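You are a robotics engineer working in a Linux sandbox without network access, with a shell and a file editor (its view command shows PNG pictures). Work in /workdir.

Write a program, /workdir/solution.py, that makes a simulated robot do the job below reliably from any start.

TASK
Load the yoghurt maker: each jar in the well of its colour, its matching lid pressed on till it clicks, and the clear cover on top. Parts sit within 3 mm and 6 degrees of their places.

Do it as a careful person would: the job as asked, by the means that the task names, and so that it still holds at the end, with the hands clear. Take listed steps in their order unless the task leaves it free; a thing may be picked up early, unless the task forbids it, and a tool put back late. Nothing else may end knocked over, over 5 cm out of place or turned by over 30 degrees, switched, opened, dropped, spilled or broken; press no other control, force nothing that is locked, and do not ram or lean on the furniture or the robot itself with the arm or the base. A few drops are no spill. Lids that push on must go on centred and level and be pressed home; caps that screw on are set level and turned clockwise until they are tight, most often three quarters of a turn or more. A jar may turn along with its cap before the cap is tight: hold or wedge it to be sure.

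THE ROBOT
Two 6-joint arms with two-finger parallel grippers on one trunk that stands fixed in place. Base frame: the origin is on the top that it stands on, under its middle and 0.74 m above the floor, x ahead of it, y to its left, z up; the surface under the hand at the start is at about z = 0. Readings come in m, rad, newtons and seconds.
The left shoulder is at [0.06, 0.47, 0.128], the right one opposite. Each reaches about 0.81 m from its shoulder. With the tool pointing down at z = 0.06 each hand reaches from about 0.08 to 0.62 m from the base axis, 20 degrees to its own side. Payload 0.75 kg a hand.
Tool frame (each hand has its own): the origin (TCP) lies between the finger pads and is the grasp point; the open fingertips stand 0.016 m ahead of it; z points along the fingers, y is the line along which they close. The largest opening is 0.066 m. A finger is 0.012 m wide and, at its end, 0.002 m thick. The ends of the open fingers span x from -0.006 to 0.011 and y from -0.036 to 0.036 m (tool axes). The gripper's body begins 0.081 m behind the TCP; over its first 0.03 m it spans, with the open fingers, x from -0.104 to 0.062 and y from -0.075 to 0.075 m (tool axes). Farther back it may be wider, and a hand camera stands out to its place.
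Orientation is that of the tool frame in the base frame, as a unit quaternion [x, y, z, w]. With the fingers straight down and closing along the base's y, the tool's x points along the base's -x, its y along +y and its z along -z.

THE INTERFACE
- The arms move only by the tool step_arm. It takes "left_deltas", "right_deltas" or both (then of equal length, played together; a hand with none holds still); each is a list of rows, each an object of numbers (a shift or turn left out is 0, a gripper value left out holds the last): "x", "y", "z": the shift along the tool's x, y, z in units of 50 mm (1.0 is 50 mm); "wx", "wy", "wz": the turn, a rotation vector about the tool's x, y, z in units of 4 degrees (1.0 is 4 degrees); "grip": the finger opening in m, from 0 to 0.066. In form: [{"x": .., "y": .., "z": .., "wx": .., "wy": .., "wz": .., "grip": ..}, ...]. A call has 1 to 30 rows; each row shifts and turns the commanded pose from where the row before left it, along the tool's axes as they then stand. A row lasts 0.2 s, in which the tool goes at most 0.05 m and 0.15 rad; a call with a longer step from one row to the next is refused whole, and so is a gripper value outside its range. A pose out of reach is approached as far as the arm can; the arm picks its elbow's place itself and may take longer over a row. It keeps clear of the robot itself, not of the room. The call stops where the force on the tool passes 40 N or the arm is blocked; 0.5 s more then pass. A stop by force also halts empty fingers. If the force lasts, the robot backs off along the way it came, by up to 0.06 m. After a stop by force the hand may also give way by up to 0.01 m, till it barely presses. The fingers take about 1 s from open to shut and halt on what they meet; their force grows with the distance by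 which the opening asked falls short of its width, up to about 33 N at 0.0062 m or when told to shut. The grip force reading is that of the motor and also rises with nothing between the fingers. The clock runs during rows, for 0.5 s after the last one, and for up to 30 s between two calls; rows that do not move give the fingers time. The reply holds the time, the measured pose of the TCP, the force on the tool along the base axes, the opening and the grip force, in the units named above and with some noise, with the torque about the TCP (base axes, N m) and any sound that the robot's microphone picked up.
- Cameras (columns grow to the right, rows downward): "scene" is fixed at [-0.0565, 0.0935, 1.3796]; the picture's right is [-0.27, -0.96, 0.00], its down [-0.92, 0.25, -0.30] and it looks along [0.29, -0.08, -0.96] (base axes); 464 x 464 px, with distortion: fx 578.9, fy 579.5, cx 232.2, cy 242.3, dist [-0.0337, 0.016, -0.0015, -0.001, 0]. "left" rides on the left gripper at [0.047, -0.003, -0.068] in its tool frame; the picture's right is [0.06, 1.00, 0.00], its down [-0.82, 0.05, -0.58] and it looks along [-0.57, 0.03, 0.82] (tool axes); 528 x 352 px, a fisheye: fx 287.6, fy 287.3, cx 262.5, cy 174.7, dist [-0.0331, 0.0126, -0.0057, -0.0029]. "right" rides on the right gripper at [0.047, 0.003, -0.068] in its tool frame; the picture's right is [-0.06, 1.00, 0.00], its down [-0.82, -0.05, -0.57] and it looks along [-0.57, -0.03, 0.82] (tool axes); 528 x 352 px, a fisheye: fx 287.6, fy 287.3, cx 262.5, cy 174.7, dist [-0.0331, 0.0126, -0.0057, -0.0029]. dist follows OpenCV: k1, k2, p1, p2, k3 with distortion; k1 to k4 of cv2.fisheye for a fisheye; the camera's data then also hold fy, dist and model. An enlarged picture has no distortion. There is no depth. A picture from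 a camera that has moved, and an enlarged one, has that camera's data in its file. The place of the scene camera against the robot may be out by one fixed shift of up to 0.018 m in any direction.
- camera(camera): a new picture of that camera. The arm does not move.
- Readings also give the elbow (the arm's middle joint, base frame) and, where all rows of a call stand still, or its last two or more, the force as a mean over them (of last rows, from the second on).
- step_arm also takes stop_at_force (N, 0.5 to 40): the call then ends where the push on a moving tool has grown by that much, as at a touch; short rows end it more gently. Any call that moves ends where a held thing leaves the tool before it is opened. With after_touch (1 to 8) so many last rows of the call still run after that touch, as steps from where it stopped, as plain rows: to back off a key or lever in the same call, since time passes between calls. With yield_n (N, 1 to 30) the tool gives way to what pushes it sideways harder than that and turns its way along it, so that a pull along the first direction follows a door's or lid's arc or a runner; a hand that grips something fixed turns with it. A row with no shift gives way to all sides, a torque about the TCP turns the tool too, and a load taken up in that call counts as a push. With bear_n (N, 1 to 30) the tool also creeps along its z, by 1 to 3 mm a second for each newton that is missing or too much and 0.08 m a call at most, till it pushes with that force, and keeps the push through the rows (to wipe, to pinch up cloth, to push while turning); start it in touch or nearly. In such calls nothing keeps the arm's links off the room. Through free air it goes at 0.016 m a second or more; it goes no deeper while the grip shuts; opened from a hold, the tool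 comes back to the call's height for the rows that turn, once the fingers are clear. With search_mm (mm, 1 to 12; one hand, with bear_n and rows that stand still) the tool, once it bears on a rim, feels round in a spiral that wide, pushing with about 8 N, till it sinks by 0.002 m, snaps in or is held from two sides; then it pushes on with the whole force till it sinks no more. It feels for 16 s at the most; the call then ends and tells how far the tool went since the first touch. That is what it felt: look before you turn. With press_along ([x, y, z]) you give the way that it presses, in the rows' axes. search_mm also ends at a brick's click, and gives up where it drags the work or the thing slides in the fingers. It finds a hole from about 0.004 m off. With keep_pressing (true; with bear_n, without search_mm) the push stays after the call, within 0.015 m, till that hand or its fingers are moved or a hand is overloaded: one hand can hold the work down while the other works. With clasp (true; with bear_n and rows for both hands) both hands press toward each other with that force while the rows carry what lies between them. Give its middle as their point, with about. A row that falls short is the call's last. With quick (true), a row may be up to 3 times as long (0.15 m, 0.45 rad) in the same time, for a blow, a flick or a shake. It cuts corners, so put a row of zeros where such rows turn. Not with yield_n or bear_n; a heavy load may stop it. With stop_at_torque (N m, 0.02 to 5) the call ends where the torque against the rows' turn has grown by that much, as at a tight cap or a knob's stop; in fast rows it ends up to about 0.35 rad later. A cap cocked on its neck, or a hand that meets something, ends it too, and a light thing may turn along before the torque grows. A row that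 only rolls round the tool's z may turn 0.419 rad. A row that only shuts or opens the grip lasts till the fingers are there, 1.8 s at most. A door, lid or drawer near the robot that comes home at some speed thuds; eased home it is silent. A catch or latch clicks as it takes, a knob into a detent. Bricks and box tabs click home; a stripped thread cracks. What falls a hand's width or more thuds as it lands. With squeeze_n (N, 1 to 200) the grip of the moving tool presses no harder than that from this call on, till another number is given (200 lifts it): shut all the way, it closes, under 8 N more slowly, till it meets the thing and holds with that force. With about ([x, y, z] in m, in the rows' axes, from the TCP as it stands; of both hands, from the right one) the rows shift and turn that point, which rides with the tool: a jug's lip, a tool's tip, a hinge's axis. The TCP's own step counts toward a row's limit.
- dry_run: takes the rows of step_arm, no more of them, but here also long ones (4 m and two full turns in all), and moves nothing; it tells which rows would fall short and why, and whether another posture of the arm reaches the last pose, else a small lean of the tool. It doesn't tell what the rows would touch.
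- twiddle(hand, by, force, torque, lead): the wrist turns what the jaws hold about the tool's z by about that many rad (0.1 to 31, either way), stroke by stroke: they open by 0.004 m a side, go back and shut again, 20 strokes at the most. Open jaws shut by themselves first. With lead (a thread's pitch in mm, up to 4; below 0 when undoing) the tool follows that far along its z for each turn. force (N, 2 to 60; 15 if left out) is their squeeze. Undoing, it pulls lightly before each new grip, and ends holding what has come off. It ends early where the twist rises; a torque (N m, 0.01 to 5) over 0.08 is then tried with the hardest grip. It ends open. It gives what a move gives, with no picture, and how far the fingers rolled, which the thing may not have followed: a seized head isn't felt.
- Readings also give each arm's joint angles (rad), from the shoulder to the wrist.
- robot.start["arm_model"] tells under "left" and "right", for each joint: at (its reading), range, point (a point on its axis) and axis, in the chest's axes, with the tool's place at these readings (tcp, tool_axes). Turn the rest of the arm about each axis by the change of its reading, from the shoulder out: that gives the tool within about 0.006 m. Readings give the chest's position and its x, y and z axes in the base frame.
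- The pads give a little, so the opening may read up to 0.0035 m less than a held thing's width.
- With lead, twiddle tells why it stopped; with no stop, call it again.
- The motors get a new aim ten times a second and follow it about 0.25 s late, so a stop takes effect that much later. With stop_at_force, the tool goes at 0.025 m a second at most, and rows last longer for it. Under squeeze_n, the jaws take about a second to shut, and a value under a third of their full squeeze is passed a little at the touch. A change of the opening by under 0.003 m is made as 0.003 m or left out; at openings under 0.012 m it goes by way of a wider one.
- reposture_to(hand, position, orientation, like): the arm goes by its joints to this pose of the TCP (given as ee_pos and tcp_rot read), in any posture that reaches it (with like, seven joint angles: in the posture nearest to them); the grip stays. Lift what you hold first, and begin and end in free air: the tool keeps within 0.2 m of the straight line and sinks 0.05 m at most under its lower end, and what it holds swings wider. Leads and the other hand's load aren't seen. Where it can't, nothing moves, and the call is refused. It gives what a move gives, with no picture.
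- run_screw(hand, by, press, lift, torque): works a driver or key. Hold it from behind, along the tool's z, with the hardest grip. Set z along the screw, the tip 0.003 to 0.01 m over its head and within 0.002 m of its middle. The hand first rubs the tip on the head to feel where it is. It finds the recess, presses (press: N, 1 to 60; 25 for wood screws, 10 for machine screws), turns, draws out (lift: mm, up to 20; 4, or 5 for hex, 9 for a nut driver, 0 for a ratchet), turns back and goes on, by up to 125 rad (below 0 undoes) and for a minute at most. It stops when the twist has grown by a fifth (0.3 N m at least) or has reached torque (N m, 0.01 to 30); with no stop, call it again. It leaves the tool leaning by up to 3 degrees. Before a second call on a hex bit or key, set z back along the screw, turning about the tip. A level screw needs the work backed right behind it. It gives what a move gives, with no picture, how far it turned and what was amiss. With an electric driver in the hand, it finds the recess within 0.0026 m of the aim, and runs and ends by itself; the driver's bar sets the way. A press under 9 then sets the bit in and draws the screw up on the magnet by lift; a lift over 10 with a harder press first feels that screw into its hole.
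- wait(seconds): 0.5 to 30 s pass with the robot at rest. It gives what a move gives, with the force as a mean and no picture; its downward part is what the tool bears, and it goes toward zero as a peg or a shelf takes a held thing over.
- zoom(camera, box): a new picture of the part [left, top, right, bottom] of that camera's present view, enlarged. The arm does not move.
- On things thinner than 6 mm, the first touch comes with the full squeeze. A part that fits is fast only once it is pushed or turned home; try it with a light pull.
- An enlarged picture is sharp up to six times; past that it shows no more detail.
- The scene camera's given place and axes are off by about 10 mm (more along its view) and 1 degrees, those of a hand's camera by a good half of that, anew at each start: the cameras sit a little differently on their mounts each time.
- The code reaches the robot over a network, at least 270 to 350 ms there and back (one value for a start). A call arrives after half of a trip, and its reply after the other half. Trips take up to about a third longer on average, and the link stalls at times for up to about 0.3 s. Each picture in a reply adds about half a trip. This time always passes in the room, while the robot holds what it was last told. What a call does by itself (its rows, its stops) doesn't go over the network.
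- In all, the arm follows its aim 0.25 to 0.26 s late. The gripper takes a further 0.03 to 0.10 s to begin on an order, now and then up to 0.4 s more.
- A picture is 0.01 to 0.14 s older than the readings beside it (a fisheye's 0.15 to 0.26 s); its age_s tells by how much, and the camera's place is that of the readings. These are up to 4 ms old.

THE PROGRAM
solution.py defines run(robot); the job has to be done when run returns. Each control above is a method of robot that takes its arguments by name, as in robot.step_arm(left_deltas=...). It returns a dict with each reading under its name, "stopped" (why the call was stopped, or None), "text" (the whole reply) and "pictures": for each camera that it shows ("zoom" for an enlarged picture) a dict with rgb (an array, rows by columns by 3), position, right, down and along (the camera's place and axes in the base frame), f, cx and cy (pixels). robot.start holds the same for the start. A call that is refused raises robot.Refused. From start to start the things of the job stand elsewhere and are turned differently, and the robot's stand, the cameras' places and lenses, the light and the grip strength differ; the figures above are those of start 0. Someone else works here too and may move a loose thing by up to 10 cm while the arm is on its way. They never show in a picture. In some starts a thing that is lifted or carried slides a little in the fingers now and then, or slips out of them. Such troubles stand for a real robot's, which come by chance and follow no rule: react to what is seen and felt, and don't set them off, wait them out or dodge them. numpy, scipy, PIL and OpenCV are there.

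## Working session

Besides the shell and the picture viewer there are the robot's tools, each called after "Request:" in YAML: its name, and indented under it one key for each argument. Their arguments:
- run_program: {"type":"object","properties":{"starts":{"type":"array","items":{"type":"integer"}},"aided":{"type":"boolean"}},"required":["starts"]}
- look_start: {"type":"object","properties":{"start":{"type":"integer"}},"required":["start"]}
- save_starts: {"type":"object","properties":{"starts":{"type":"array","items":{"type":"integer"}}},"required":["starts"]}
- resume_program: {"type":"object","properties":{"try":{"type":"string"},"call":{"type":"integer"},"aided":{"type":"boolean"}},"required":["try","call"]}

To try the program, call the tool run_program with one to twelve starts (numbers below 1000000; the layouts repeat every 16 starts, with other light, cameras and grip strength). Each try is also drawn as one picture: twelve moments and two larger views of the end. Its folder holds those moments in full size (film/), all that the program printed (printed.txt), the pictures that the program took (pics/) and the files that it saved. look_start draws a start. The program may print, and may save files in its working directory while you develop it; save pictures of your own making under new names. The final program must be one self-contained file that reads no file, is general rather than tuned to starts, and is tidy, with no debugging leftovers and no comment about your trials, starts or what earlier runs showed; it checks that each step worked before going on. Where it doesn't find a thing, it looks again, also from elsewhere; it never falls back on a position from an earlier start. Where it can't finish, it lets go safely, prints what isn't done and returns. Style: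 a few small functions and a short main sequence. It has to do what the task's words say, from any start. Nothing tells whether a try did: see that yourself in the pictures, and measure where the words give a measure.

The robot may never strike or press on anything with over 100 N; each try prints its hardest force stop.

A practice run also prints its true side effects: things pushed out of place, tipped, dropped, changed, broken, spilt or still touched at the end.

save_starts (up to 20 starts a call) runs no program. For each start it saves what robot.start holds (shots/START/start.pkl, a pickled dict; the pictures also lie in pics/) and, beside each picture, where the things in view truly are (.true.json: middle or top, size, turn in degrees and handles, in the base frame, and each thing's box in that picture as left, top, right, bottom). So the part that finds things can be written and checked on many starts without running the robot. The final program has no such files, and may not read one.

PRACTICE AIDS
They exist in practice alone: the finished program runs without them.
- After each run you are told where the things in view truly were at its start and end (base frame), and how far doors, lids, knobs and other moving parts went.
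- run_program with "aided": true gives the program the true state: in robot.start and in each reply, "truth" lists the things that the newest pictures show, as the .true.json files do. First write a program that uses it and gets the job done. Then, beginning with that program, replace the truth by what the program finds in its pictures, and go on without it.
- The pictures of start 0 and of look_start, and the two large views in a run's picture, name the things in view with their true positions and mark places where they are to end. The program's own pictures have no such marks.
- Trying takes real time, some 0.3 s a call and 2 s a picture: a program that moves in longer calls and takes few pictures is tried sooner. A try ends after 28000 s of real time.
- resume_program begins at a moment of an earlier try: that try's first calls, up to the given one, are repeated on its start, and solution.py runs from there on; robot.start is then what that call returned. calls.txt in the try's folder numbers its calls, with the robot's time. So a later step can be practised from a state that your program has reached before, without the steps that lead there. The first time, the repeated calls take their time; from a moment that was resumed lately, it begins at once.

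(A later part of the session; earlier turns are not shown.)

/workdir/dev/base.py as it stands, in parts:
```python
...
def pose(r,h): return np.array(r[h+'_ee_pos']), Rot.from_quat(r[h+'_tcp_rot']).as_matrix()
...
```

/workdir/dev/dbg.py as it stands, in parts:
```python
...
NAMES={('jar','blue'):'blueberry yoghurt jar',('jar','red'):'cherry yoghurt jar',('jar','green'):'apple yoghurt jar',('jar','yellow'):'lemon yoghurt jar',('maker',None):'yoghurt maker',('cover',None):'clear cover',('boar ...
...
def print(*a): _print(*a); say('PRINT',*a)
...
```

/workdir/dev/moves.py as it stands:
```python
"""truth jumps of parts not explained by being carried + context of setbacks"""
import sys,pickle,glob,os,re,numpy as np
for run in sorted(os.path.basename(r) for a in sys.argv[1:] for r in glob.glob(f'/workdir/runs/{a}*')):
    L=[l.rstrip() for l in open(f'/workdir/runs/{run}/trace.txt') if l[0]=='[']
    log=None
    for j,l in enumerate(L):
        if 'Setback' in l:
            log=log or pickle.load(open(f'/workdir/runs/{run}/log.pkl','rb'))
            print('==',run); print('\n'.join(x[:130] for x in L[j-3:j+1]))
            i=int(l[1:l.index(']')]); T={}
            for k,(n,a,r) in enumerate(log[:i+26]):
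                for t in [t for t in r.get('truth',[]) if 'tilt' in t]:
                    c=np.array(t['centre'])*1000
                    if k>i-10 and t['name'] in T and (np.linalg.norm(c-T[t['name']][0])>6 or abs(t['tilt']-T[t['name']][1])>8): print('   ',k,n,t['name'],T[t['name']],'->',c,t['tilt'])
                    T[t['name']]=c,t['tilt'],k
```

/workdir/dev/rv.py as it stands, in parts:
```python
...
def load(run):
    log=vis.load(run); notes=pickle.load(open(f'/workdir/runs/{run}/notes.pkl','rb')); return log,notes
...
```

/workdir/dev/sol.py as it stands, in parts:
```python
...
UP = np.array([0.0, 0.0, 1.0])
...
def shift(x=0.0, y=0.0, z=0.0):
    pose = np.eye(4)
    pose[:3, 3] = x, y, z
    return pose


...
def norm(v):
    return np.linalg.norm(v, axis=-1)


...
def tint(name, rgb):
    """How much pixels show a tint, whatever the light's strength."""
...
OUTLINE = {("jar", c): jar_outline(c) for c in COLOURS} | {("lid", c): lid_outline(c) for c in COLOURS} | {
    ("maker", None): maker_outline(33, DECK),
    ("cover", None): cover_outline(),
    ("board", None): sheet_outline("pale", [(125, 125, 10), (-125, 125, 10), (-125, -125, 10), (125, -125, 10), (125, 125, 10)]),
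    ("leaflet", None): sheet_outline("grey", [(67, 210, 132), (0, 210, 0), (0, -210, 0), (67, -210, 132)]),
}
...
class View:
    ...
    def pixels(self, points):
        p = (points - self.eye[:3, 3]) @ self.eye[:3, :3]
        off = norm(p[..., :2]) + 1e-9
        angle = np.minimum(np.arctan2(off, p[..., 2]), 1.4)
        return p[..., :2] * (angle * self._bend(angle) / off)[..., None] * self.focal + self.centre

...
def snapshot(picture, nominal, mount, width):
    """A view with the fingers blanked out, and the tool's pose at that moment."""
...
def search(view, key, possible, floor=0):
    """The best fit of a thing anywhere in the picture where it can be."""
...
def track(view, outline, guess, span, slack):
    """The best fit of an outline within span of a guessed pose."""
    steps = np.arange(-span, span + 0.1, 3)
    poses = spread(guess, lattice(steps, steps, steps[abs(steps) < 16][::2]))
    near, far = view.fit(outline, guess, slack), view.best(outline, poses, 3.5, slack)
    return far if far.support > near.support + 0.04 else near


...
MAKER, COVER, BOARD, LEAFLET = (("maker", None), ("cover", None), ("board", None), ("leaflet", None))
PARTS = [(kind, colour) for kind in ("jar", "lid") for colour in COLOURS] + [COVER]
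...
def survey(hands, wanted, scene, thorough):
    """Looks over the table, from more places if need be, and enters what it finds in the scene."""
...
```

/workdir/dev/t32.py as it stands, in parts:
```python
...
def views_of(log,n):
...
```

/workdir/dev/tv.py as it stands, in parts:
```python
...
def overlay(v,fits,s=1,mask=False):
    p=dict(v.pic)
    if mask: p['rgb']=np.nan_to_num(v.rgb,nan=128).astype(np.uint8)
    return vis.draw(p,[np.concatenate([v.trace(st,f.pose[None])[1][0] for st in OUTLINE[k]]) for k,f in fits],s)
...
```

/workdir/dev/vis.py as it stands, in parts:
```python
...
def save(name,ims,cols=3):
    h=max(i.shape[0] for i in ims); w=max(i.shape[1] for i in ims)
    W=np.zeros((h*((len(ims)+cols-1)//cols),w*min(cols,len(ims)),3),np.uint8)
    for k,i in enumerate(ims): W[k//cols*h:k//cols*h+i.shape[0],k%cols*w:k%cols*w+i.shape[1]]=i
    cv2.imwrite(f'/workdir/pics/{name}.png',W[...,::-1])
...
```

Request:
run_program:
  starts: [80,81,82,83,84,85,86,87,88,89,90,91]
  aided: true

```text
start 80: the program ran to its end; ended at 648 s after 394 calls; force stops 0; side effects: none; picture: runs/019_start80/film.png
truly, at the start (base frame, m): yoghurt maker middle [0.29, -0.129, 0.025], turned -93.0 degrees; cherry yoghurt jar middle [0.333, 0.187, 0.046], turned -177.0 degrees; blueberry yoghurt jar middle [0.421, 0.289, 0.046], turned 14.0 degrees; lemon yoghurt jar middle [0.345, 0.258, 0.046], turned -90.0 degrees; apple yoghurt jar middle [0.424, 0.205, 0.046], turned -81.0 degrees; clear cover middle [0.35, -0.419, 0.041], turned -4.0 degrees; red jar lid middle [0.29, 0.058, 0.018], turned -100.0 degrees; blue jar lid middle [0.467, 0.094, 0.018], turned -58.0 degrees; yellow jar lid middle [0.262, 0.258, 0.018], turned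 90.0 degrees; green jar lid middle [0.262, 0.175, 0.018], turned 90.0 degrees; yoghurt leaflet middle [0.615, -0.085, 0.133], turned -90.0 degrees; yoghurt board middle [0.345, 0.175, 0.005], turned -90.0 degrees; light switch rocker middle [0.735, 0.4, 0.353], turned to -7.0 degrees (shut -7.0, open 7.0)
truly, at the end (base frame, m): yoghurt maker middle [0.291, -0.13, 0.025], turned -93.0 degrees; cherry yoghurt jar middle [0.327, -0.172, 0.05], turned 77.0 degrees; blueberry yoghurt jar middle [0.333, -0.091, 0.05], turned 104.0 degrees; lemon yoghurt jar middle [0.253, -0.089, 0.05], turned -138.0 degrees; apple yoghurt jar middle [0.25, -0.167, 0.05], turned 162.0 degrees; clear cover middle [0.291, -0.13, 0.083], turned -36.0 degrees; red jar lid middle [0.327, -0.172, 0.084], turned -49.0 degrees; blue jar lid middle [0.333, -0.091, 0.084], turned 77.0 degrees; yellow jar lid middle [0.254, -0.089, 0.085], turned 34.0 degrees; green jar lid middle [0.25, -0.167, 0.084], turned 10.0 degrees; yoghurt board middle [0.345, 0.175, 0.005], turned -90.0 degrees
truly, parts that move: light switch rocker turns from -7 (shut) to 7 (open) degrees: -7 at the start, -7 to -7 on the way, -7 at the end
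The yoghurt maker is loaded.

start 81: the program ran to its end; ended at 818 s after 487 calls; force stops 0; side effects: none; picture: runs/019_start81/film.png
truly, at the start (base frame, m): yoghurt maker middle [0.366, -0.123, 0.025], turned 1.0 degrees; cherry yoghurt jar middle [0.475, 0.024, 0.036], turned -168.0 degrees; blueberry yoghurt jar middle [0.428, 0.258, 0.046], turned -90.0 degrees; lemon yoghurt jar middle [0.355, 0.274, 0.046], turned -77.0 degrees; apple yoghurt jar middle [0.462, 0.187, 0.046], turned -167.0 degrees; clear cover middle [0.27, -0.405, 0.041], turned -157.0 degrees; red jar lid middle [0.355, 0.103, 0.018], turned -57.0 degrees; blue jar lid middle [0.224, 0.124, 0.018], turned 8.0 degrees; yellow jar lid middle [0.206, 0.268, 0.015], turned 20.0 degrees; green jar lid middle [0.3, 0.186, 0.018], turned -86.0 degrees; yoghurt board middle [0.345, 0.175, 0.005], turned -90.0 degrees; yoghurt leaflet middle [0.615, -0.085, 0.133], turned -90.0 degrees; light switch rocker middle [0.735, 0.4, 0.353], turned to -7.0 degrees (shut -7.0, open 7.0)
truly, at the end (base frame, m): yoghurt maker middle [0.366, -0.123, 0.025], turned 1.0 degrees; cherry yoghurt jar middle [0.404, -0.083, 0.05], turned 44.0 degrees; blueberry yoghurt jar middle [0.326, -0.085, 0.05], turned -133.0 degrees; lemon yoghurt jar middle [0.326, -0.164, 0.05], turned 144.0 degrees; apple yoghurt jar middle [0.405, -0.162, 0.05], turned 131.0 degrees; clear cover middle [0.367, -0.122, 0.083], turned -156.0 degrees; red jar lid middle [0.404, -0.083, 0.084], turned -70.0 degrees; blue jar lid middle [0.326, -0.085, 0.084], turned -118.0 degrees; yellow jar lid middle [0.326, -0.164, 0.084], turned 73.0 degrees; green jar lid middle [0.405, -0.162, 0.084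], turned -117.0 degrees; yoghurt board middle [0.345, 0.175, 0.005], turned -90.0 degrees
truly, parts that move: light switch rocker turns from -7 (shut) to 7 (open) degrees: -7 at the start, -7 to -7 on the way, -7 at the end
Setback: the cover left the hand
The yoghurt maker is loaded.

start 82: the program ran to its end; ended at 628 s after 368 calls; force stops 0; side effects: none; picture: runs/019_start82/film.png
truly, at the start (base frame, m): yoghurt maker middle [0.187, -0.111, 0.025], turned -9.0 degrees; cherry yoghurt jar middle [0.217, 0.079, 0.046], turned 150.0 degrees; blueberry yoghurt jar middle [0.337, 0.366, 0.025], turned -5.0 degrees; lemon yoghurt jar middle [0.222, 0.301, 0.046], turned 89.0 degrees; apple yoghurt jar middle [0.322, 0.076, 0.046], turned 139.0 degrees; clear cover middle [0.249, -0.382, 0.041], turned 165.0 degrees; red jar lid middle [0.239, 0.19, 0.018], turned -129.0 degrees; blue jar lid middle [0.118, 0.106, 0.018], turned 65.0 degrees; yellow jar lid middle [0.119, 0.302, 0.015], turned -154.0 degrees; green jar lid middle [0.154, 0.188, 0.018], turned 89.0 degrees; light switch rocker middle [0.635, 0.4, 0.353], turned to -7.0 degrees (shut -7.0, open 7.0); yoghurt board middle [0.237, 0.186, 0.005], turned -91.0 degrees; yoghurt leaflet middle [0.51, -0.138, 0.133], turned -88.0 degrees
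truly, at the end (base frame, m): yoghurt maker middle [0.187, -0.111, 0.025], turned -9.0 degrees; cherry yoghurt jar middle [0.232, -0.077, 0.05], turned -100.0 degrees; blueberry yoghurt jar middle [0.154, -0.066, 0.05], turned 125.0 degrees; lemon yoghurt jar middle [0.142, -0.146, 0.05], turned -32.0 degrees; apple yoghurt jar middle [0.22, -0.156, 0.05], turned -175.0 degrees; clear cover middle [0.187, -0.11, 0.083], turned 135.0 degrees; red jar lid middle [0.232, -0.077, 0.084], turned -175.0 degrees; blue jar lid middle [0.154, -0.066, 0.084], turned 33.0 degrees; yellow jar lid middle [0.142, -0.146, 0.084], turned -37.0 degrees; green jar lid middle [0.22, -0.156, 0.084], turned 134.0 degrees; yoghurt board middle [0.237, 0.186, 0.005], turned -91.0 degrees; yoghurt leaflet middle [0.51, -0.138, 0.133], turned -88.0 degrees
truly, parts that move: light switch rocker turns from -7 (shut) to 7 (open) degrees: -7 at the start, -7 to -7 on the way, -7 at the end
The yoghurt maker is loaded.

start 83: the program ran to its end; ended at 764 s after 442 calls; force stops 0; side effects: none; picture: runs/019_start83/film.png
truly, at the start (base frame, m): yoghurt maker middle [0.353, -0.105, 0.025], turned -17.0 degrees; cherry yoghurt jar middle [0.404, 0.07, 0.046], turned 26.0 degrees; blueberry yoghurt jar middle [0.455, 0.253, 0.046], turned -63.0 degrees; lemon yoghurt jar middle [0.345, 0.258, 0.046], turned -90.0 degrees; apple yoghurt jar middle [0.451, 0.165, 0.046], turned 17.0 degrees; clear cover middle [0.309, -0.372, 0.041], turned 32.0 degrees; red jar lid middle [0.347, 0.18, 0.018], turned -2.0 degrees; blue jar lid middle [0.3, 0.106, 0.018], turned -177.0 degrees; yellow jar lid middle [0.211, 0.306, 0.013], turned 157.0 degrees; green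 jar lid middle [0.233, 0.18, 0.018], turned -88.0 degrees; yoghurt leaflet middle [0.609, -0.088, 0.133], turned -92.0 degrees; yoghurt board middle [0.345, 0.175, 0.005], turned -90.0 degrees; light switch rocker middle [0.735, 0.4, 0.353], turned to -7.0 degrees (shut -7.0, open 7.0)
truly, at the end (base frame, m): yoghurt maker middle [0.353, -0.105, 0.025], turned -17.0 degrees; cherry yoghurt jar middle [0.403, -0.077, 0.05], turned 92.0 degrees; blueberry yoghurt jar middle [0.328, -0.056, 0.05], turned -3.0 degrees; lemon yoghurt jar middle [0.304, -0.132, 0.05], turned 150.0 degrees; apple yoghurt jar middle [0.379, -0.155, 0.05], turned -46.0 degrees; clear cover middle [0.354, -0.103, 0.083], turned 32.0 degrees; red jar lid middle [0.403, -0.077, 0.084], turned -76.0 degrees; blue jar lid middle [0.328, -0.056, 0.084], turned -148.0 degrees; yellow jar lid middle [0.304, -0.132, 0.084], turned 169.0 degrees; green jar lid middle [0.379, -0.155, 0.084], turned -133.0 degrees; yoghurt board middle [0.345, 0.175, 0.005], turned -90.0 degrees
truly, parts that move: light switch rocker turns from -7 (shut) to 7 (open) degrees: -7 at the start, -7 to -7 on the way, -7 at the end
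Setback: the green lid is not where it was
The yoghurt maker is loaded.

start 84: the program ran to its end; ended at 654 s after 419 calls; force stops 0; side effects: none; picture: runs/019_start84/film.png
truly, at the start (base frame, m): yoghurt maker middle [0.321, -0.103, 0.025], turned -73.0 degrees; cherry yoghurt jar middle [0.424, 0.098, 0.046], turned -94.0 degrees; blueberry yoghurt jar middle [0.47, 0.293, 0.046], turned 178.0 degrees; lemon yoghurt jar middle [0.384, 0.298, 0.046], turned 6.0 degrees; apple yoghurt jar middle [0.339, 0.194, 0.046], turned -162.0 degrees; clear cover middle [0.301, -0.423, 0.041], turned -164.0 degrees; red jar lid middle [0.214, 0.195, 0.016], turned 35.0 degrees; blue jar lid middle [0.259, 0.109, 0.018], turned 86.0 degrees; yellow jar lid middle [0.302, 0.286, 0.018], turned -77.0 degrees; green jar lid middle [0.457, 0.179, 0.018], turned 139.0 degrees; yoghurt board middle [0.347, 0.186, 0.005], turned -94.0 degrees; yoghurt leaflet middle [0.616, -0.096, 0.133], turned -90.0 degrees; light switch rocker middle [0.735, 0.4, 0.353], turned to -7.0 degrees (shut -7.0, open 7.0)
truly, at the end (base frame, m): yoghurt maker middle [0.321, -0.103, 0.025], turned -73.0 degrees; cherry yoghurt jar middle [0.371, -0.129, 0.05], turned 140.0 degrees; blueberry yoghurt jar middle [0.348, -0.055, 0.05], turned -112.0 degrees; lemon yoghurt jar middle [0.273, -0.077, 0.05], turned -18.0 degrees; apple yoghurt jar middle [0.294, -0.153, 0.05], turned -29.0 degrees; clear cover middle [0.322, -0.102, 0.083], turned -139.0 degrees; red jar lid middle [0.371, -0.129, 0.084], turned 177.0 degrees; blue jar lid middle [0.348, -0.055, 0.084], turned 49.0 degrees; yellow jar lid middle [0.273, -0.077, 0.084], turned -106.0 degrees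; green jar lid middle [0.294, -0.153, 0.084], turned 18.0 degrees; yoghurt board middle [0.347, 0.186, 0.005], turned -94.0 degrees
truly, parts that move: light switch rocker turns from -7 (shut) to 7 (open) degrees: -7 at the start, -7 to -7 on the way, -7 at the end
The yoghurt maker is loaded.

start 85: the program ran to its end; ended at 1020 s after 583 calls; force stops 0; side effects: none; picture: runs/019_start85/film.png
truly, at the start (base frame, m): yoghurt maker middle [0.292, -0.085, 0.025], turned -93.0 degrees; cherry yoghurt jar middle [0.503, 0.055, 0.04], turned 71.0 degrees; blueberry yoghurt jar middle [0.433, 0.299, 0.046], turned -144.0 degrees; lemon yoghurt jar middle [0.345, 0.258, 0.046], turned -90.0 degrees; apple yoghurt jar middle [0.443, 0.143, 0.046], turned -96.0 degrees; clear cover middle [0.348, -0.412, 0.041], turned 41.0 degrees; red jar lid middle [0.341, 0.192, 0.018], turned 88.0 degrees; blue jar lid middle [0.243, 0.087, 0.018], turned 31.0 degrees; yellow jar lid middle [0.259, 0.286, 0.018], turned -10.0 degrees; green jar lid middle [0.269, 0.167, 0.018], turned -103.0 degrees; yoghurt board middle [0.345, 0.175, 0.005], turned -90.0 degrees; yoghurt leaflet middle [0.616, -0.085, 0.133], turned -90.0 degrees; light switch rocker middle [0.735, 0.4, 0.353], turned to -7.0 degrees (shut -7.0, open 7.0)
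truly, at the end (base frame, m): yoghurt maker middle [0.292, -0.085, 0.025], turned -93.0 degrees; cherry yoghurt jar middle [0.329, -0.126, 0.05], turned -64.0 degrees; blueberry yoghurt jar middle [0.333, -0.047, 0.05], turned -112.0 degrees; lemon yoghurt jar middle [0.254, -0.043, 0.05], turned -84.0 degrees; apple yoghurt jar middle [0.252, -0.122, 0.05], turned 28.0 degrees; clear cover middle [0.348, -0.412, 0.041], turned 41.0 degrees; red jar lid middle [0.329, -0.126, 0.084], turned 40.0 degrees; blue jar lid middle [0.334, -0.047, 0.084], turned 75.0 degrees; yellow jar lid middle [0.254, -0.043, 0.084], turned -57.0 degrees; green jar lid middle [0.252, -0.122, 0.084], turned 134.0 degrees; yoghurt board middle [0.345, 0.175, 0.005], turned -90.0 degrees
truly, parts that move: light switch rocker turns from -7 (shut) to 7 (open) degrees: -7 at the start, -7 to -7 on the way, -7 at the end
Setback: the cover is nowhere to be seen
Setback: the cover is nowhere to be seen
Setback: the cover is not where it was
Setback: the cover is not where it was
Setback: the cover is not where it was
Not done: cover

start 86: the program ran to its end; ended at 430 s after 275 calls; force stops 0; side effects: none; picture: runs/019_start86/film.png
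truly, at the start (base frame, m): yoghurt maker middle [0.286, 0.021, 0.025], turned -90.0 degrees; cherry yoghurt jar middle [0.468, 0.27, 0.046], turned 130.0 degrees; blueberry yoghurt jar middle [0.411, 0.382, 0.046], turned 87.0 degrees; lemon yoghurt jar middle [0.344, 0.367, 0.046], turned -90.0 degrees; apple yoghurt jar middle [0.369, 0.29, 0.046], turned 75.0 degrees; clear cover middle [0.254, -0.258, 0.041], turned -102.0 degrees; red jar lid middle [0.357, 0.212, 0.018], turned 107.0 degrees; blue jar lid middle [0.247, 0.178, 0.018], turned -101.0 degrees; yellow jar lid middle [0.261, 0.367, 0.018], turned 90.0 degrees; green jar lid middle [0.24, 0.284, 0.018], turned -46.0 degrees; yoghurt board middle [0.344, 0.284, 0.005], turned -90.0 degrees
truly, at the end (base frame, m): yoghurt maker middle [0.286, 0.021, 0.025], turned -90.0 degrees; cherry yoghurt jar middle [0.325, -0.018, 0.05], turned 164.0 degrees; blueberry yoghurt jar middle [0.325, 0.061, 0.05], turned -78.0 degrees; lemon yoghurt jar middle [0.246, 0.062, 0.05], turned -142.0 degrees; apple yoghurt jar middle [0.245, -0.017, 0.05], turned 139.0 degrees; clear cover middle [0.285, 0.023, 0.083], turned -33.0 degrees; red jar lid middle [0.325, -0.018, 0.084], turned 11.0 degrees; blue jar lid middle [0.325, 0.061, 0.084], turned 179.0 degrees; yellow jar lid middle [0.246, 0.062, 0.084], turned -8.0 degrees; green jar lid middle [0.245, -0.017, 0.084], turned -16.0 degrees; yoghurt board middle [0.344, 0.284, 0.005], turned -90.0 degrees
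truly, parts that move: light switch rocker turns from -7 (shut) to 7 (open) degrees: -7 at the start, -7 to -7 on the way, -7 at the end
The yoghurt maker is loaded.

start 87: the program ran to its end; ended at 549 s after 344 calls; force stops 0; side effects: none; picture: runs/019_start87/film.png
truly, at the start (base frame, m): yoghurt maker middle [0.315, 0.016, 0.025], turned -93.0 degrees; cherry yoghurt jar middle [0.444, 0.172, 0.046], turned 155.0 degrees; blueberry yoghurt jar middle [0.42, 0.458, 0.025], turned -175.0 degrees; lemon yoghurt jar middle [0.35, 0.337, 0.046], turned 11.0 degrees; apple yoghurt jar middle [0.458, 0.274, 0.046], turned -5.0 degrees; clear cover middle [0.239, -0.255, 0.041], turned 19.0 degrees; red jar lid middle [0.345, 0.192, 0.018], turned 90.0 degrees; blue jar lid middle [0.26, 0.212, 0.018], turned 153.0 degrees; yellow jar lid middle [0.253, 0.412, 0.015], turned 29.0 degrees; green jar lid middle [0.221, 0.317, 0.018], turned -54.0 degrees; yoghurt board middle [0.345, 0.275, 0.005], turned -90.0 degrees
truly, at the end (base frame, m): yoghurt maker middle [0.315, 0.015, 0.025], turned -93.0 degrees; cherry yoghurt jar middle [0.353, -0.026, 0.05], turned 29.0 degrees; blueberry yoghurt jar middle [0.357, 0.052, 0.05], turned -59.0 degrees; lemon yoghurt jar middle [0.278, 0.056, 0.05], turned -44.0 degrees; apple yoghurt jar middle [0.274, -0.021, 0.05], turned -21.0 degrees; clear cover middle [0.316, 0.017, 0.083], turned 78.0 degrees; red jar lid middle [0.353, -0.026, 0.084], turned 54.0 degrees; blue jar lid middle [0.357, 0.052, 0.084], turned 30.0 degrees; yellow jar lid middle [0.278, 0.056, 0.084], turned -108.0 degrees; green jar lid middle [0.274, -0.021, 0.084], turned -118.0 degrees; yoghurt board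 middle [0.345, 0.275, 0.005], turned -90.0 degrees
truly, parts that move: light switch rocker turns from -7 (shut) to 7 (open) degrees: -7 at the start, -7 to -7 on the way, -7 at the end
The yoghurt maker is loaded.

start 88: the program ran to its end; ended at 767 s after 464 calls; force stops 0; side effects: none; picture: runs/019_start88/film.png
truly, at the start (base frame, m): yoghurt maker middle [0.333, -0.112, 0.025], turned -70.0 degrees; cherry yoghurt jar middle [0.437, 0.135, 0.046], turned 170.0 degrees; blueberry yoghurt jar middle [0.526, 0.291, 0.025], turned -94.0 degrees; lemon yoghurt jar middle [0.313, 0.31, 0.046], turned 65.0 degrees; apple yoghurt jar middle [0.336, 0.2, 0.046], turned -139.0 degrees; clear cover middle [0.294, -0.361, 0.041], turned -92.0 degrees; red jar lid middle [0.346, 0.098, 0.018], turned 79.0 degrees; blue jar lid middle [0.261, 0.107, 0.018], turned 90.0 degrees; yellow jar lid middle [0.209, 0.305, 0.014], turned -93.0 degrees; green jar lid middle [0.241, 0.182, 0.018], turned -162.0 degrees; yoghurt leaflet middle [0.606, -0.003, 0.133], turned -89.0 degrees; yoghurt board middle [0.344, 0.191, 0.005], turned -90.0 degrees
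truly, at the end (base frame, m): yoghurt maker middle [0.333, -0.112, 0.025], turned -70.0 degrees; cherry yoghurt jar middle [0.382, -0.136, 0.05], turned 120.0 degrees; blueberry yoghurt jar middle [0.358, -0.063, 0.05], turned -113.0 degrees; lemon yoghurt jar middle [0.282, -0.09, 0.05], turned 35.0 degrees; apple yoghurt jar middle [0.309, -0.164, 0.05], turned 135.0 degrees; clear cover middle [0.332, -0.113, 0.083], turned -51.0 degrees; red jar lid middle [0.382, -0.136, 0.084], turned 53.0 degrees; blue jar lid middle [0.358, -0.063, 0.084], turned 70.0 degrees; yellow jar lid middle [0.282, -0.09, 0.084], turned 32.0 degrees; green jar lid middle [0.309, -0.164, 0.084], turned 99.0 degrees; yoghurt board middle [0.344, 0.191, 0.005], turned -90.0 degrees
truly, parts that move: light switch rocker turns from -7 (shut) to 7 (open) degrees: -7 at the start, -7 to -7 on the way, -7 at the end
The yoghurt maker is loaded.

start 89: the program ran to its end; ended at 768 s after 454 calls; force stops 0; side effects: none; picture: runs/019_start89/film.png
truly, at the start (base frame, m): yoghurt maker middle [0.256, -0.078, 0.025], turned 1.0 degrees; cherry yoghurt jar middle [0.465, 0.102, 0.046], turned 130.0 degrees; blueberry yoghurt jar middle [0.415, 0.356, 0.025], turned -4.0 degrees; lemon yoghurt jar middle [0.324, 0.293, 0.046], turned 3.0 degrees; apple yoghurt jar middle [0.428, 0.175, 0.046], turned -90.0 degrees; clear cover middle [0.276, -0.371, 0.041], turned 43.0 degrees; red jar lid middle [0.441, 0.021, 0.008], turned -77.0 degrees; blue jar lid middle [0.262, 0.092, 0.018], turned 90.0 degrees; yellow jar lid middle [0.232, 0.263, 0.018], turned -9.0 degrees; green jar lid middle [0.332, 0.166, 0.018], turned -16.0 degrees; yoghurt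 board middle [0.345, 0.175, 0.005], turned -90.0 degrees; yoghurt leaflet middle [0.615, -0.085, 0.133], turned -90.0 degrees
truly, at the end (base frame, m): yoghurt maker middle [0.257, -0.078, 0.025], turned 1.0 degrees; cherry yoghurt jar middle [0.296, -0.036, 0.05], turned 151.0 degrees; blueberry yoghurt jar middle [0.217, -0.039, 0.05], turned -118.0 degrees; lemon yoghurt jar middle [0.218, -0.118, 0.05], turned 151.0 degrees; apple yoghurt jar middle [0.297, -0.116, 0.05], turned 108.0 degrees; clear cover middle [0.257, -0.077, 0.083], turned 65.0 degrees; red jar lid middle [0.296, -0.036, 0.084], turned 118.0 degrees; blue jar lid middle [0.217, -0.039, 0.084], turned 135.0 degrees; yellow jar lid middle [0.218, -0.118, 0.084], turned -141.0 degrees; green jar lid middle [0.297, -0.116, 0.084], turned -53.0 degrees; yoghurt board middle [0.345, 0.175, 0.005], turned -90.0 degrees
truly, parts that move: light switch rocker turns from -7 (shut) to 7 (open) degrees: -7 at the start, -7 to -7 on the way, -7 at the end
Setback: the maker is not where it was
The yoghurt maker is loaded.

start 90: the program ran to its end; ended at 742 s after 445 calls; force stops 0; side effects: none; picture: runs/019_start90/film.png
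truly, at the start (base frame, m): yoghurt maker middle [0.293, -0.133, 0.025], turned -87.0 degrees; cherry yoghurt jar middle [0.349, 0.183, 0.046], turned 158.0 degrees; blueberry yoghurt jar middle [0.46, 0.291, 0.046], turned -162.0 degrees; lemon yoghurt jar middle [0.378, 0.293, 0.046], turned -142.0 degrees; apple yoghurt jar middle [0.429, 0.188, 0.046], turned -130.0 degrees; clear cover middle [0.314, -0.388, 0.041], turned -169.0 degrees; red jar lid middle [0.465, 0.083, 0.018], turned 56.0 degrees; blue jar lid middle [0.336, 0.075, 0.018], turned -10.0 degrees; yellow jar lid middle [0.208, 0.262, 0.015], turned 9.0 degrees; green jar lid middle [0.262, 0.175, 0.018], turned 90.0 degrees; yoghurt board middle [0.345, 0.175, 0.005], turned -90.0 degrees; light switch rocker middle [0.735, 0.4, 0.353], turned to -7.0 degrees (shut -7.0, open 7.0); yoghurt leaflet middle [0.617, -0.082, 0.133], turned -91.0 degrees
truly, at the end (base frame, m): yoghurt maker middle [0.293, -0.134, 0.025], turned -87.0 degrees; cherry yoghurt jar middle [0.336, -0.17, 0.05], turned 92.0 degrees; blueberry yoghurt jar middle [0.331, -0.092, 0.05], turned -169.0 degrees; lemon yoghurt jar middle [0.251, -0.095, 0.05], turned 170.0 degrees; apple yoghurt jar middle [0.256, -0.175, 0.05], turned 128.0 degrees; clear cover middle [0.294, -0.132, 0.083], turned -136.0 degrees; red jar lid middle [0.336, -0.17, 0.084], turned 31.0 degrees; blue jar lid middle [0.331, -0.092, 0.084], turned -37.0 degrees; yellow jar lid middle [0.251, -0.095, 0.084], turned 127.0 degrees; green jar lid middle [0.256, -0.175, 0.084], turned -21.0 degrees; yoghurt board middle [0.345, 0.175, 0.005], turned -90.0 degrees
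truly, parts that move: light switch rocker turns from -7 (shut) to 7 (open) degrees: -7 at the start, -7 to -7 on the way, -7 at the end
Setback: the blue jar left the hand
The yoghurt maker is loaded.

start 91: the program ran to its end; ended at 783 s after 461 calls; force stops 0; side effects: none; picture: runs/019_start91/film.png
truly, at the start (base frame, m): yoghurt maker middle [0.312, -0.101, 0.025], turned -83.0 degrees; cherry yoghurt jar middle [0.439, 0.064, 0.046], turned -153.0 degrees; blueberry yoghurt jar middle [0.536, 0.234, 0.025], turned -102.0 degrees; lemon yoghurt jar middle [0.351, 0.295, 0.046], turned 159.0 degrees; apple yoghurt jar middle [0.416, 0.174, 0.046], turned -97.0 degrees; clear cover middle [0.258, -0.374, 0.041], turned -65.0 degrees; red jar lid middle [0.348, 0.097, 0.018], turned -109.0 degrees; blue jar lid middle [0.241, 0.113, 0.018], turned 83.0 degrees; yellow jar lid middle [0.213, 0.279, 0.016], turned 105.0 degrees; green jar lid middle [0.34, 0.215, 0.018], turned 134.0 degrees; yoghurt leaflet middle [0.603, -0.127, 0.133], turned -95.0 degrees; yoghurt board middle [0.334, 0.185, 0.005], turned -97.0 degrees; light switch rocker middle [0.735, 0.4, 0.353], turned to -7.0 degrees (shut -7.0, open 7.0)
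truly, at the end (base frame, m): yoghurt maker middle [0.312, -0.101, 0.025], turned -83.0 degrees; cherry yoghurt jar middle [0.356, -0.137, 0.05], turned -169.0 degrees; blueberry yoghurt jar middle [0.346, -0.058, 0.05], turned 78.0 degrees; lemon yoghurt jar middle [0.269, -0.068, 0.05], turned 102.0 degrees; apple yoghurt jar middle [0.278, -0.146, 0.05], turned -75.0 degrees; clear cover middle [0.313, -0.1, 0.083], turned 5.0 degrees; red jar lid middle [0.356, -0.137, 0.084], turned -109.0 degrees; blue jar lid middle [0.346, -0.058, 0.084], turned 32.0 degrees; yellow jar lid middle [0.269, -0.068, 0.084], turned -130.0 degrees; green jar lid middle [0.278, -0.146, 0.084], turned 37.0 degrees; yoghurt board middle [0.334, 0.185, 0.005], turned -97.0 degrees; yoghurt leaflet middle [0.603, -0.127, 0.133], turned -95.0 degrees
truly, parts that move: light switch rocker turns from -7 (shut) to 7 (open) degrees: -7 at the start, -7 to -7 on the way, -7 at the end
The yoghurt maker is loaded.
```

```bash
cd /workdir && python dev/st.py 019; python dev/moves.py 019 | cut -c1-170; cat dev/t32.py; cat dev/rv.py; cat dev/t37.py
```

```text
jar 48 looks [ 5.  8. 12.] [('start85', 38, 12)]
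  err before entry sd [0.5 0.5 0.4 0.6] max [1.2 1.7 1.3 1.5] | at entry: true z max 21 lean max 3, est z [12.6 18.2 21.4]
  seated est max [2.  1.8 8.8 3. ] true max [1.9 1.8 0.  0. ]
lid 48 looks [ 4.  7. 15.] [('start84', 336, 15)]
  err before entry sd [0.4 0.6 0.4 0.5] max [1.  1.3 1.1 1.9] | at entry: true z max 9 lean max 6, est z [0.9 1.7 9.4]
  seated est max [0.5 1.2 1.7 1.4] true max [1.1 1.5 1.  0. ]
cover 11 looks [ 5.  6. 14.] [('start87', 289, 14)]
  err before entry sd [0.4 0.6 0.3 0.5] max [0.8 1.3 1.3 0.9] | at entry: true z max 2 lean max 1, est z [-0.5  0.4  1.7]
  seated est max [2.6 3.2 1.3 2.8] true max [1. 2. 0. 0.]
Counter({'20T': 44, '20F 25T': 4})
== 019_start81
[430]   track cover s84 q48 [ 0.6  0.1  1.5 -0.1 -0.2 -0. ]
[430]  took True w 27.0 [ 1.3  0.1 -0.6 -0.1  0.4  0.1]
[431]    ! step_arm stopped in row 6 (right hand): the held thing left the tool; the commanded pose is now the measured one None
[431] PRINT Setback: the cover left the hand
    431 step_arm clear cover (array([ 270., -405.,   41.]), 0, 430) -> [ 288. -404.   41.] 0
== 019_start83
[300] PLAN green lid right tilt 10 roll 120 to [ 377.4 -151.4   75.9] final cost [14.4  3.2]
[305]   track green lid s93 q51 [-0.8 -0.5 -0.9  0.9 -2.6 -0. ]
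[307]   track green lid s0 q0 [0. 0. 0. 0. 0. 0.]
[307] PRINT Setback: the green lid is not where it was
    306 step_arm green jar lid (array([145.,  71.,   8.]), 0, 305) -> [153.   2.   8.] 0
    307 camera green jar lid (array([153.,   2.,   8.]), 0, 306) -> [155. -12.   8.] 0
== 019_start85
[421]  entered
[422]    ! step_arm stopped in row 9 (left hand): the force on the tool changed by as much as was asked; the commanded pose now li
[422]  press 20 True F [-4.1, 11.8, -4.2]
[425] PRINT Setback: the cover is nowhere to be seen
    418 step_arm yellow jar lid (array([256., -46.,  99.]), 1, 417) -> [255. -42.  94.] 0
== 019_start85
[422]  press 20 True F [-4.1, 11.8, -4.2]
[425] PRINT Setback: the cover is nowhere to be seen
[466] SURVEY missing [('cover', None)] [(array([-6.4,  3.7,  3.4]), np.float64(0.97)), (array([ 5.2, -1.8, -9.4]), np.float64(0.97
[466] PRINT Setback: the cover is nowhere to be seen
== 019_start85
[502] SURVEY missing [] [(array([-6.4,  3.7,  3.4]), np.float64(0.97)), (array([ 5.2, -1.8, -9.4]), np.float64(0.97))]
[502] PLAN cover right tilt 0 roll 0 to [288.5 -83.4  44.2] final cost [0. 0.]
[504]   track cover s29 q9 [ -3.3  15.  -14.2  10.1   7.6  -0. ]
[504] PRINT Setback: the cover is not where it was
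== 019_start85
[541] SURVEY missing [] [(array([-6.4,  3.7,  3.4]), np.float64(0.97)), (array([ 5.2, -1.8, -9.4]), np.float64(0.97))]
[541] PLAN cover right tilt 0 roll 0 to [287.5 -84.4  44.2] final cost [0. 0.]
[543]   track cover s28 q8 [ -3.3  20.5 -11.1  13.2   7.7  -0. ]
[543] PRINT Setback: the cover is not where it was
== 019_start85
[580] SURVEY missing [] [(array([-6.4,  3.7,  3.4]), np.float64(0.97)), (array([ 5.2, -1.8, -9.4]), np.float64(0.97))]
[580] PLAN cover right tilt 0 roll 0 to [288.4 -82.4  43.9] final cost [0. 0.]
[582]   track cover s34 q9 [  3.6  25.6 -17.1  25.2   5.   -0. ]
[582] PRINT Setback: the cover is not where it was
== 019_start89
[268]    off [ 1.9  1.6 29.7] t0.8 true [ 3.1  0.7 30. ] t1 Fz 3.7
[270]   track red lid s88 q57 [ 0.   0.1 -0.  -0.2  0.6 -0. ]
[270]   track maker s45 q11 [-0.8 -0.1  0.3 -0.1 -0.4 -0. ]
[270] PRINT Setback: the maker is not where it was
    264 step_arm red jar lid (array([443.,  22.,   8.]), 0, 263) -> [443.  20. 120.] 1
    265 step_arm red jar lid (array([443.,  20., 120.]), 1, 264) -> [293. -40. 126.] 1
    267 step_arm red jar lid (array([293., -40., 126.]), 1, 266) -> [299. -37. 114.] 1
    269 step_arm red jar lid (array([299., -37., 114.]), 1, 268) -> [298. -40.  98.] 1
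    271 step_arm red jar lid (array([298., -40.,  98.]), 1, 270) -> [298. -42. 121.] 1
    272 step_arm red jar lid (array([298., -42., 121.]), 1, 271) -> [152. 152. 131.] 3
    274 step_arm red jar lid (array([152., 152., 131.]), 3, 273) -> [152. 152.  30.] 3
    275 step_arm red jar lid (array([152., 152.,  30.]), 3, 274) -> [152. 151.  15.] 3
    276 step_arm red jar lid (array([152., 151.,  15.]), 3, 275) -> [147. 149.   8.] 0
== 019_start90
[51]   track blue jar s94 q65 [ 0.3  0.7  2.   0.1  0.1 -0. ]
[51]  took True w 48.8 [-0.8 -0.1  0.3  0.1 -0.  -0.3]
[52]    ! step_arm stopped in row 7 (right hand): the held thing left the tool; the commanded pose is now the measured one None
[52] PRINT Setback: the blue jar left the hand
    52 step_arm blueberry yoghurt jar (array([156.,  59.,  36.]), 0, 51) -> [171.  67.  36.] 0
"""survey results vs truth for runs (from notes); -s RUN: replay first survey with details"""
import sys; sys.path.insert(0,'/workdir/dev')
from rv import *
def views_of(log,n):
    idx=[]; i=n[0]
    while i>0 and len(idx)<16 and not (log[i][0]=='step_arm' and any('grip' in r for rows in log[i][1].values() if isinstance(rows,list) for r in rows if isinstance(r,dict))):
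        if log[i][0]=='camera': idx.append(i)
        i-=1
    idx=idx[::-1]; idx=idx[-(16 if len(idx)==16 else 8):]; V=[]
    for i in idx:
        p=log[i][2]['pictures']; side=list(p)[0]; nom,mt=n[3][side=='right']; v=snapshot(p[side],nom,mt[0],66); v.pic=p[side]; v.i=i; V.append(v)
    return V
if __name__=='__main__':
  if sys.argv[1]=='-s':
    log,notes=load(sys.argv[2]); n=[n for n in notes if n[1]=='scene'][int(sys.argv[3]) if sys.argv[3:] else 0]; V=views_of(log,n)
    F=sightings(V,PARTS+[MAKER,BOARD,LEAFLET],False)
    for k in PARTS+[MAKER,BOARD,LEAFLET]: print(k,[(s.view.i,int(100*s.quality),middle(k[0],s.pose).round().tolist(),int(lean(s.pose))) for s in F if s.key==k])
    vis.save('rv',[overlay(v,[(s.key,Fit(s.pose,0,0)) for s in F if s.view is v],1) for v in V[:6]],3)
  else:
    for run in sorted(os.path.basename(r) for a in sys.argv[1:] for r in glob.glob(f'/workdir/runs/{a}*')):
        log,notes=load(run)
        for n in [n for n in notes if n[1]=='scene']:
            T={t['name']:t for x in log[:n[0]+1] for t in x[2].get('truth',[])}; o=[]
            for k,P in n[2].items():
                if k[0] in BODY and NAMES[k] in T:
                    e=middle(k[0],P)-1000*np.array(T[NAMES[k]]['centre']); t=lean(P)-T[NAMES[k]]['tilt']
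                    if norm(e)>28 or abs(t)>22: o.append('%s %s %d'%(title(k),e,t))
            if o: print(run,n[0],o)
"""rebuild views + fits of a run from notes.pkl: usage rv.py RUN idx... [RUN idx...]"""
import sys; sys.path.insert(0,'/workdir/dev')
from tv import *
def load(run):
    log=vis.load(run); notes=pickle.load(open(f'/workdir/runs/{run}/notes.pkl','rb')); return log,notes
def view_at(log,notes,i):
    ns=[n for n in notes if n[0]==i and n[1]!='scene']
    name,k,r=log[i]; side=k['camera']; p=r['pictures'][side]
    w=[x[2][side+'_grip_width'] for x in log[:i] if side+'_grip_width' in x[2]][-1]*1000
    sc=[n for n in notes if n[1]=='scene']; sc=([n for n in sc if n[0]<=i] or sc)[-1]; nom,m=sc[3][side=='right']
    v=snapshot(p,nom,m[0],w); v.pic=p; v.side=side; v.width=w
    v.truth={t['name']:t for x in log[:i+1] for t in x[2].get('truth',[])}
    return v,[(n[2],Fit(*n[3])) for n in ns if n[3][0] is not None]
if __name__=='__main__':
    ims=[]; s=1.45 if len([a for a in sys.argv[1:] if '_' not in a])<=4 else 1
    for a in sys.argv[1:]:
        if '_' in a: log,notes=load(a); continue
        v,fits=view_at(log,notes,int(a)); im=overlay(v,[] if os.environ.get('RAW') else list(dict(fits).items()),s); cv2.putText(im,a,(3,14),0,.5,(255,255,255),1); ims.append(im)
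    vis.save('rv',ims,2 if s>1 else 3)
from t32 import *
for run,j,first in [(a.split(',')[0],int(a.split(',')[1]),int(a.split(',')[2])) for a in sys.argv[1:]]:
    log,notes=load(run); n=[n for n in notes if n[1]=='scene'][j]; V=views_of(log,n); T={t['name']:t for x in log[:n[0]+1] for t in x[2].get('truth',[])}
    t0=time.time(); F=sightings(V,PARTS[first:]+[MAKER,BOARD,LEAFLET],True); S=reconcile(V,F); print(run,len(V),'%.0fs'%(time.time()-t0))
    for k in PARTS[first:]+[MAKER]:
        q=[int(100*s.quality) for s in F if s.key==k]; e=middle(k[0],S[k])-1000*np.array(T[NAMES[k]]['centre']) if k in S else None
        if k==PARTS[first] or e is None or norm(e)>20: print('  ',title(k),q,{s.floor for s in F if s.key==k},e,lean(S[k]) if k in S else '',T[NAMES[k]]['tilt'])
```

```bash
cd /workdir/dev && cat > t38.py <<'E'
from t32 import *
run=sys.argv[1]
log,notes=load(run); n=[n for n in notes if n[1]=='scene'][int(sys.argv[2])]; V=views_of(log,n)
T={t['name']:t for x in log[:n[0]+1] for t in x[2].get('truth',[])}
c=1000*np.array(T['clear cover']['centre']); ims=[]
for v in V:
    px=v.pixels(c[None])[0]
    if 0<px[0]<528 and 0<px[1]<352:
        f=search(v,COVER,lambda p:norm(p[:,:2]-c[:2])<100)
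        g=track(v,OUTLINE[COVER],shift(*c[:2]),36,(15,3))
        print(v.i,px,f.support,f.quality,None if f.pose is None else f.pose[:3,3]-c,g.support,g.quality,g.pose[:3,3]-c)
        ims.append(overlay(v,[(COVER,g)],1))
vis.save('rv',ims[:6],3)
E
python t38.py 019_start85 1
```

```text
442 [133.7  52.6] 0 0 None 0.8737574577356355 0.6665575982382216 [ 11.1   3.6 -39.8]
444 [154.7 135. ] 0 0 None 0.5576923076923077 0.2414679757332112 [  5.5  12.3 -39.9]
446 [175.  210.8] 0 0 None 0.635879868636024 0.2809919051289135 [ -2.   19.9 -36.9]
449 [ 65.6 290.5] 0 0 None 0.0 0.0 [  0.   0. -41.]
451 [ 42.5 232.7] 0 0 None 0.0 0.0 [  0.   0. -41.]
458 [191.1 129.9] 0 0 None 0.6373896104451543 0.3229403831712312 [  4.3  -1.4 -34.8]
460 [242.5  14. ] 0 0 None 0.7894728581924758 0.4641962778025067 [  6.8  -5.2 -41. ]
462 [ 93.7 108.9] 0 0 None 0.6754513896929464 0.40000486846934286 [ 11.3   7.4 -42.6]
465 [158.6 219.3] 0 0 None 0.6563022155180512 0.2453844931731521 [ 19.9   5.1 -55.9]
```

View /workdir/pics/rv.png

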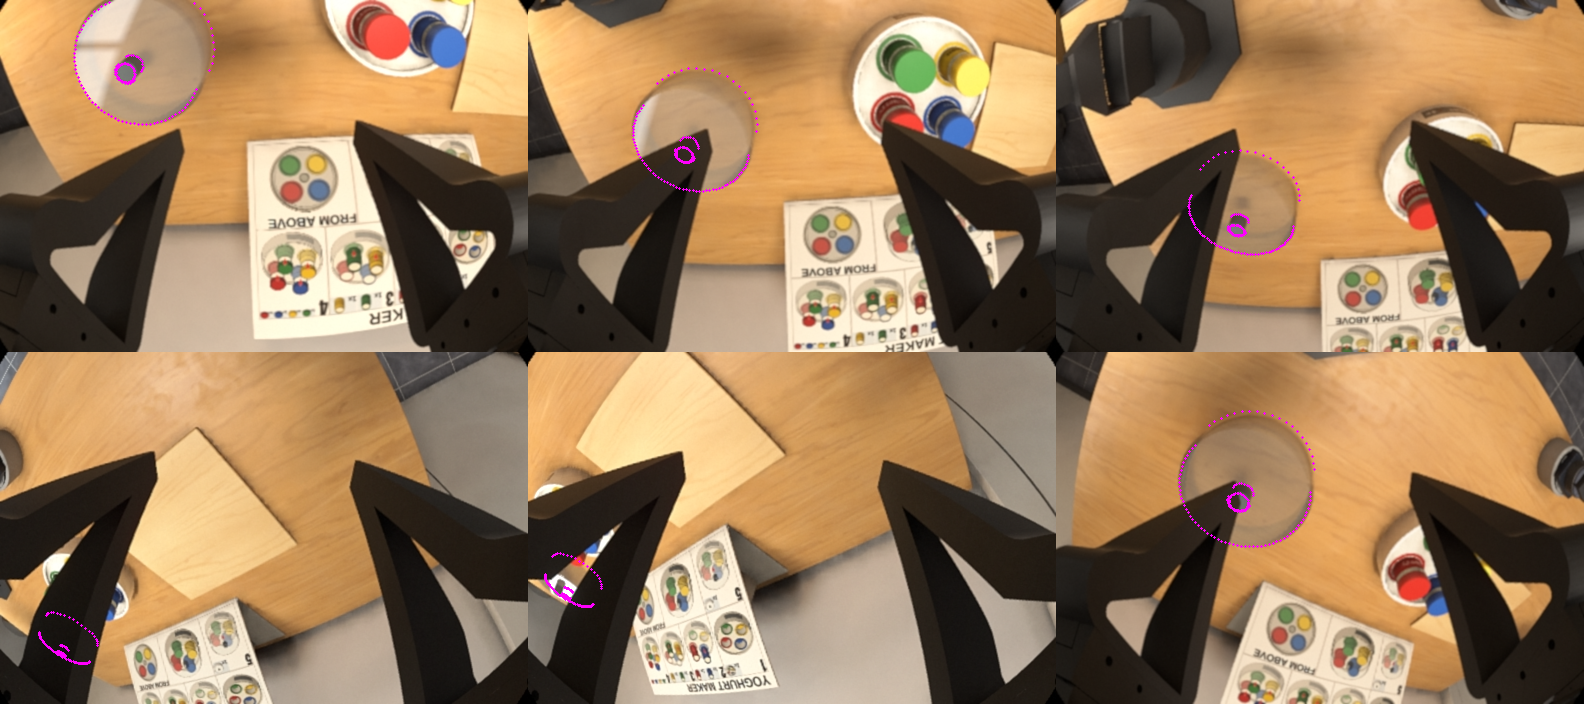

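```bash
cd /workdir/dev && cat b3.py | head -50; ls ../runs | cut -c1-3 | uniq -c | tail -14; nproc
```

```text
"""survey true/false margins per part: X='code' python dev/b3.py [colours]"""
import sys; sys.path.insert(0,'/workdir/dev')
from rv import *
import sol
from multiprocessing import Pool
exec(os.environ.get('X',''),sol.__dict__); globals().update({k:v for k,v in sol.__dict__.items() if k[0]!='_'})
S=pickle.load(open('/workdir/dev/survey.pkl','rb'))
K=[k for k in PARTS[4:8]+PARTS[:4] if k[1][0] in (sys.argv[1] if sys.argv[1:] else 'brgy')]
def unpack(p,cam):
    p=dict(p); p['rgb']=cv2.imdecode(p['rgb'],1); v=snapshot(p,*cam); v.pic=p; return v
def job(j):
    s=S[j]; V=[unpack(*x) for x in s['pics']]; out=[]; F=sightings(V,[LEAFLET,MAKER],False); sc={x.key:x.pose for x in sorted(F,key=lambda x:x.quality)}
    for k in K:
        C=1000*np.array(s['T'][NAMES[k]]['centre'])
        t=[search(v,k,lambda p:norm(p-C)<55) for v in V]
        f=[search(v,k,lambda p:(norm(p-C)>70)&on_open_table(p,sc)) for v in V]
        out.append((max(x.quality for x in t),max([x.quality for x in f if x.pose is not None and norm(middle(k[0],x.pose)-C)>55]+[0])))
        if k[0]=='lid':
            for v,x in zip(V,t):
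                if x.quality>.7*SURE['lid']: v.hide(hull('lid',x.pose),1)
    return out
if __name__=='__main__':
    R=100*np.array(Pool(2).map(job,range(len(S))))
    for i,k in enumerate(K): print(title(k).ljust(11),'true',np.sort(R[:,i,0])[:4].round(),'med %d'%np.median(R[:,i,0]),'false',np.sort(R[:,i,1])[-4:].round(),[S[j]['run'][4:] for j in np.argsort(-R[:,i,1]/(R[:,i,0]+.1))[:2]],'worst ratio %.2f'%(R[:,i,1]/(R[:,i,0]+.1)).max())
      2 004
      1 005
      1 008
     12 009
      1 010
      3 011
      3 012
      4 013
      8 014
      3 015
     12 016
      1 017
      3 018
     12 019
2
```

```bash
cd /workdir/dev && grep -l "survey.pkl" *.py; cat $(grep -l "open('/workdir/dev/survey.pkl','wb')\|survey.pkl','wb'" *.py); cat > t39.py <<'E'
from rv import *
S=pickle.load(open('/workdir/dev/survey.pkl','rb'))
print(len(S),[s['run'] for s in S])
E
python t39.py
```

```text
b3.py
bs.py
mksurvey.py
t33.py
import sys; sys.path.insert(0,'/workdir/dev')
from rv import *
S=[]
for run in sorted(os.path.basename(r) for a in sys.argv[1:] for r in glob.glob(f'/workdir/runs/{a}*')):
    log=vis.load(run); C=calib(log); n=6 if run<'010' else 8; pics=[]; T={t['name']:t for t in log[0][2].get('truth',[])}
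    for p,r,k in vis.pics(log):
        if k.get('camera') in C and p.get('model')=='fisheye' and len(pics)<n:
            T.update({t['name']:t for t in r.get('truth',[])}); q=dict(p); q['rgb']=cv2.imencode('.png',p['rgb'])[1]; pics.append((q,(*C[k['camera']],66)))
    S.append(dict(run=run,pics=pics,T=T))
pickle.dump(S,open('/workdir/dev/survey.pkl','wb')); print(len(S))
36 ['009_start17', '009_start18', '009_start21', '009_start25', '009_start28', '009_start29', '009_start30', '009_start43', '009_start46', '009_start47', '009_start49', '009_start51', '013_start1', '013_start21', '013_start6', '013_start7', '014_start10', '014_start11', '014_start12', '014_start13', '014_start3', '014_start4', '014_start8', '014_start9', '016_start64', '016_start65', '016_start66', '016_start69', '016_start70', '016_start71', '016_start74', '016_start75', '016_start76', '016_start77', '016_start78', '016_start79']
```

```bash
cd /workdir/dev && python mksurvey.py 009 013 014 016 019 && cat > t39.py <<'E'
from rv import *
S=pickle.load(open('/workdir/dev/survey.pkl','rb'))
def unpack(p,cam):
    p=dict(p); p['rgb']=cv2.imdecode(p['rgb'],1); v=snapshot(p,*cam); v.pic=p; return v
R=[]
for s in S:
    V=[unpack(*x) for x in s['pics']]; row=[]
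    for k in [COVER]+PARTS[4:8]:
        C=1000*np.array(s['T'][NAMES[k]]['centre'])+(38 if k==COVER else 8)*UP; vals=[]
        for v in V:
            px=v.pixels(C[None])[0]
            if not(10<px[0]<518 and 10<px[1]<342): continue
            t=tint(k[1] or 'cool',v.rgb); near=norm(v.grid-px)<22
            tt=t[near]; tt=tt[np.isfinite(tt)]
            if len(tt)>1300: vals.append((np.sort(tt)[-60],np.nanmedian(t)))
        vals=np.array(vals or [(np.nan,np.nan)]); j=vals[:,0].argmax(); row+= list(vals[j]) if k==COVER else [vals[j,0]]
    R.append(row); print(s['run'][4:],np.array(row).round(2).tolist())
E
python t39.py | column -c 200
```

```text
48bash: column: command not found
```

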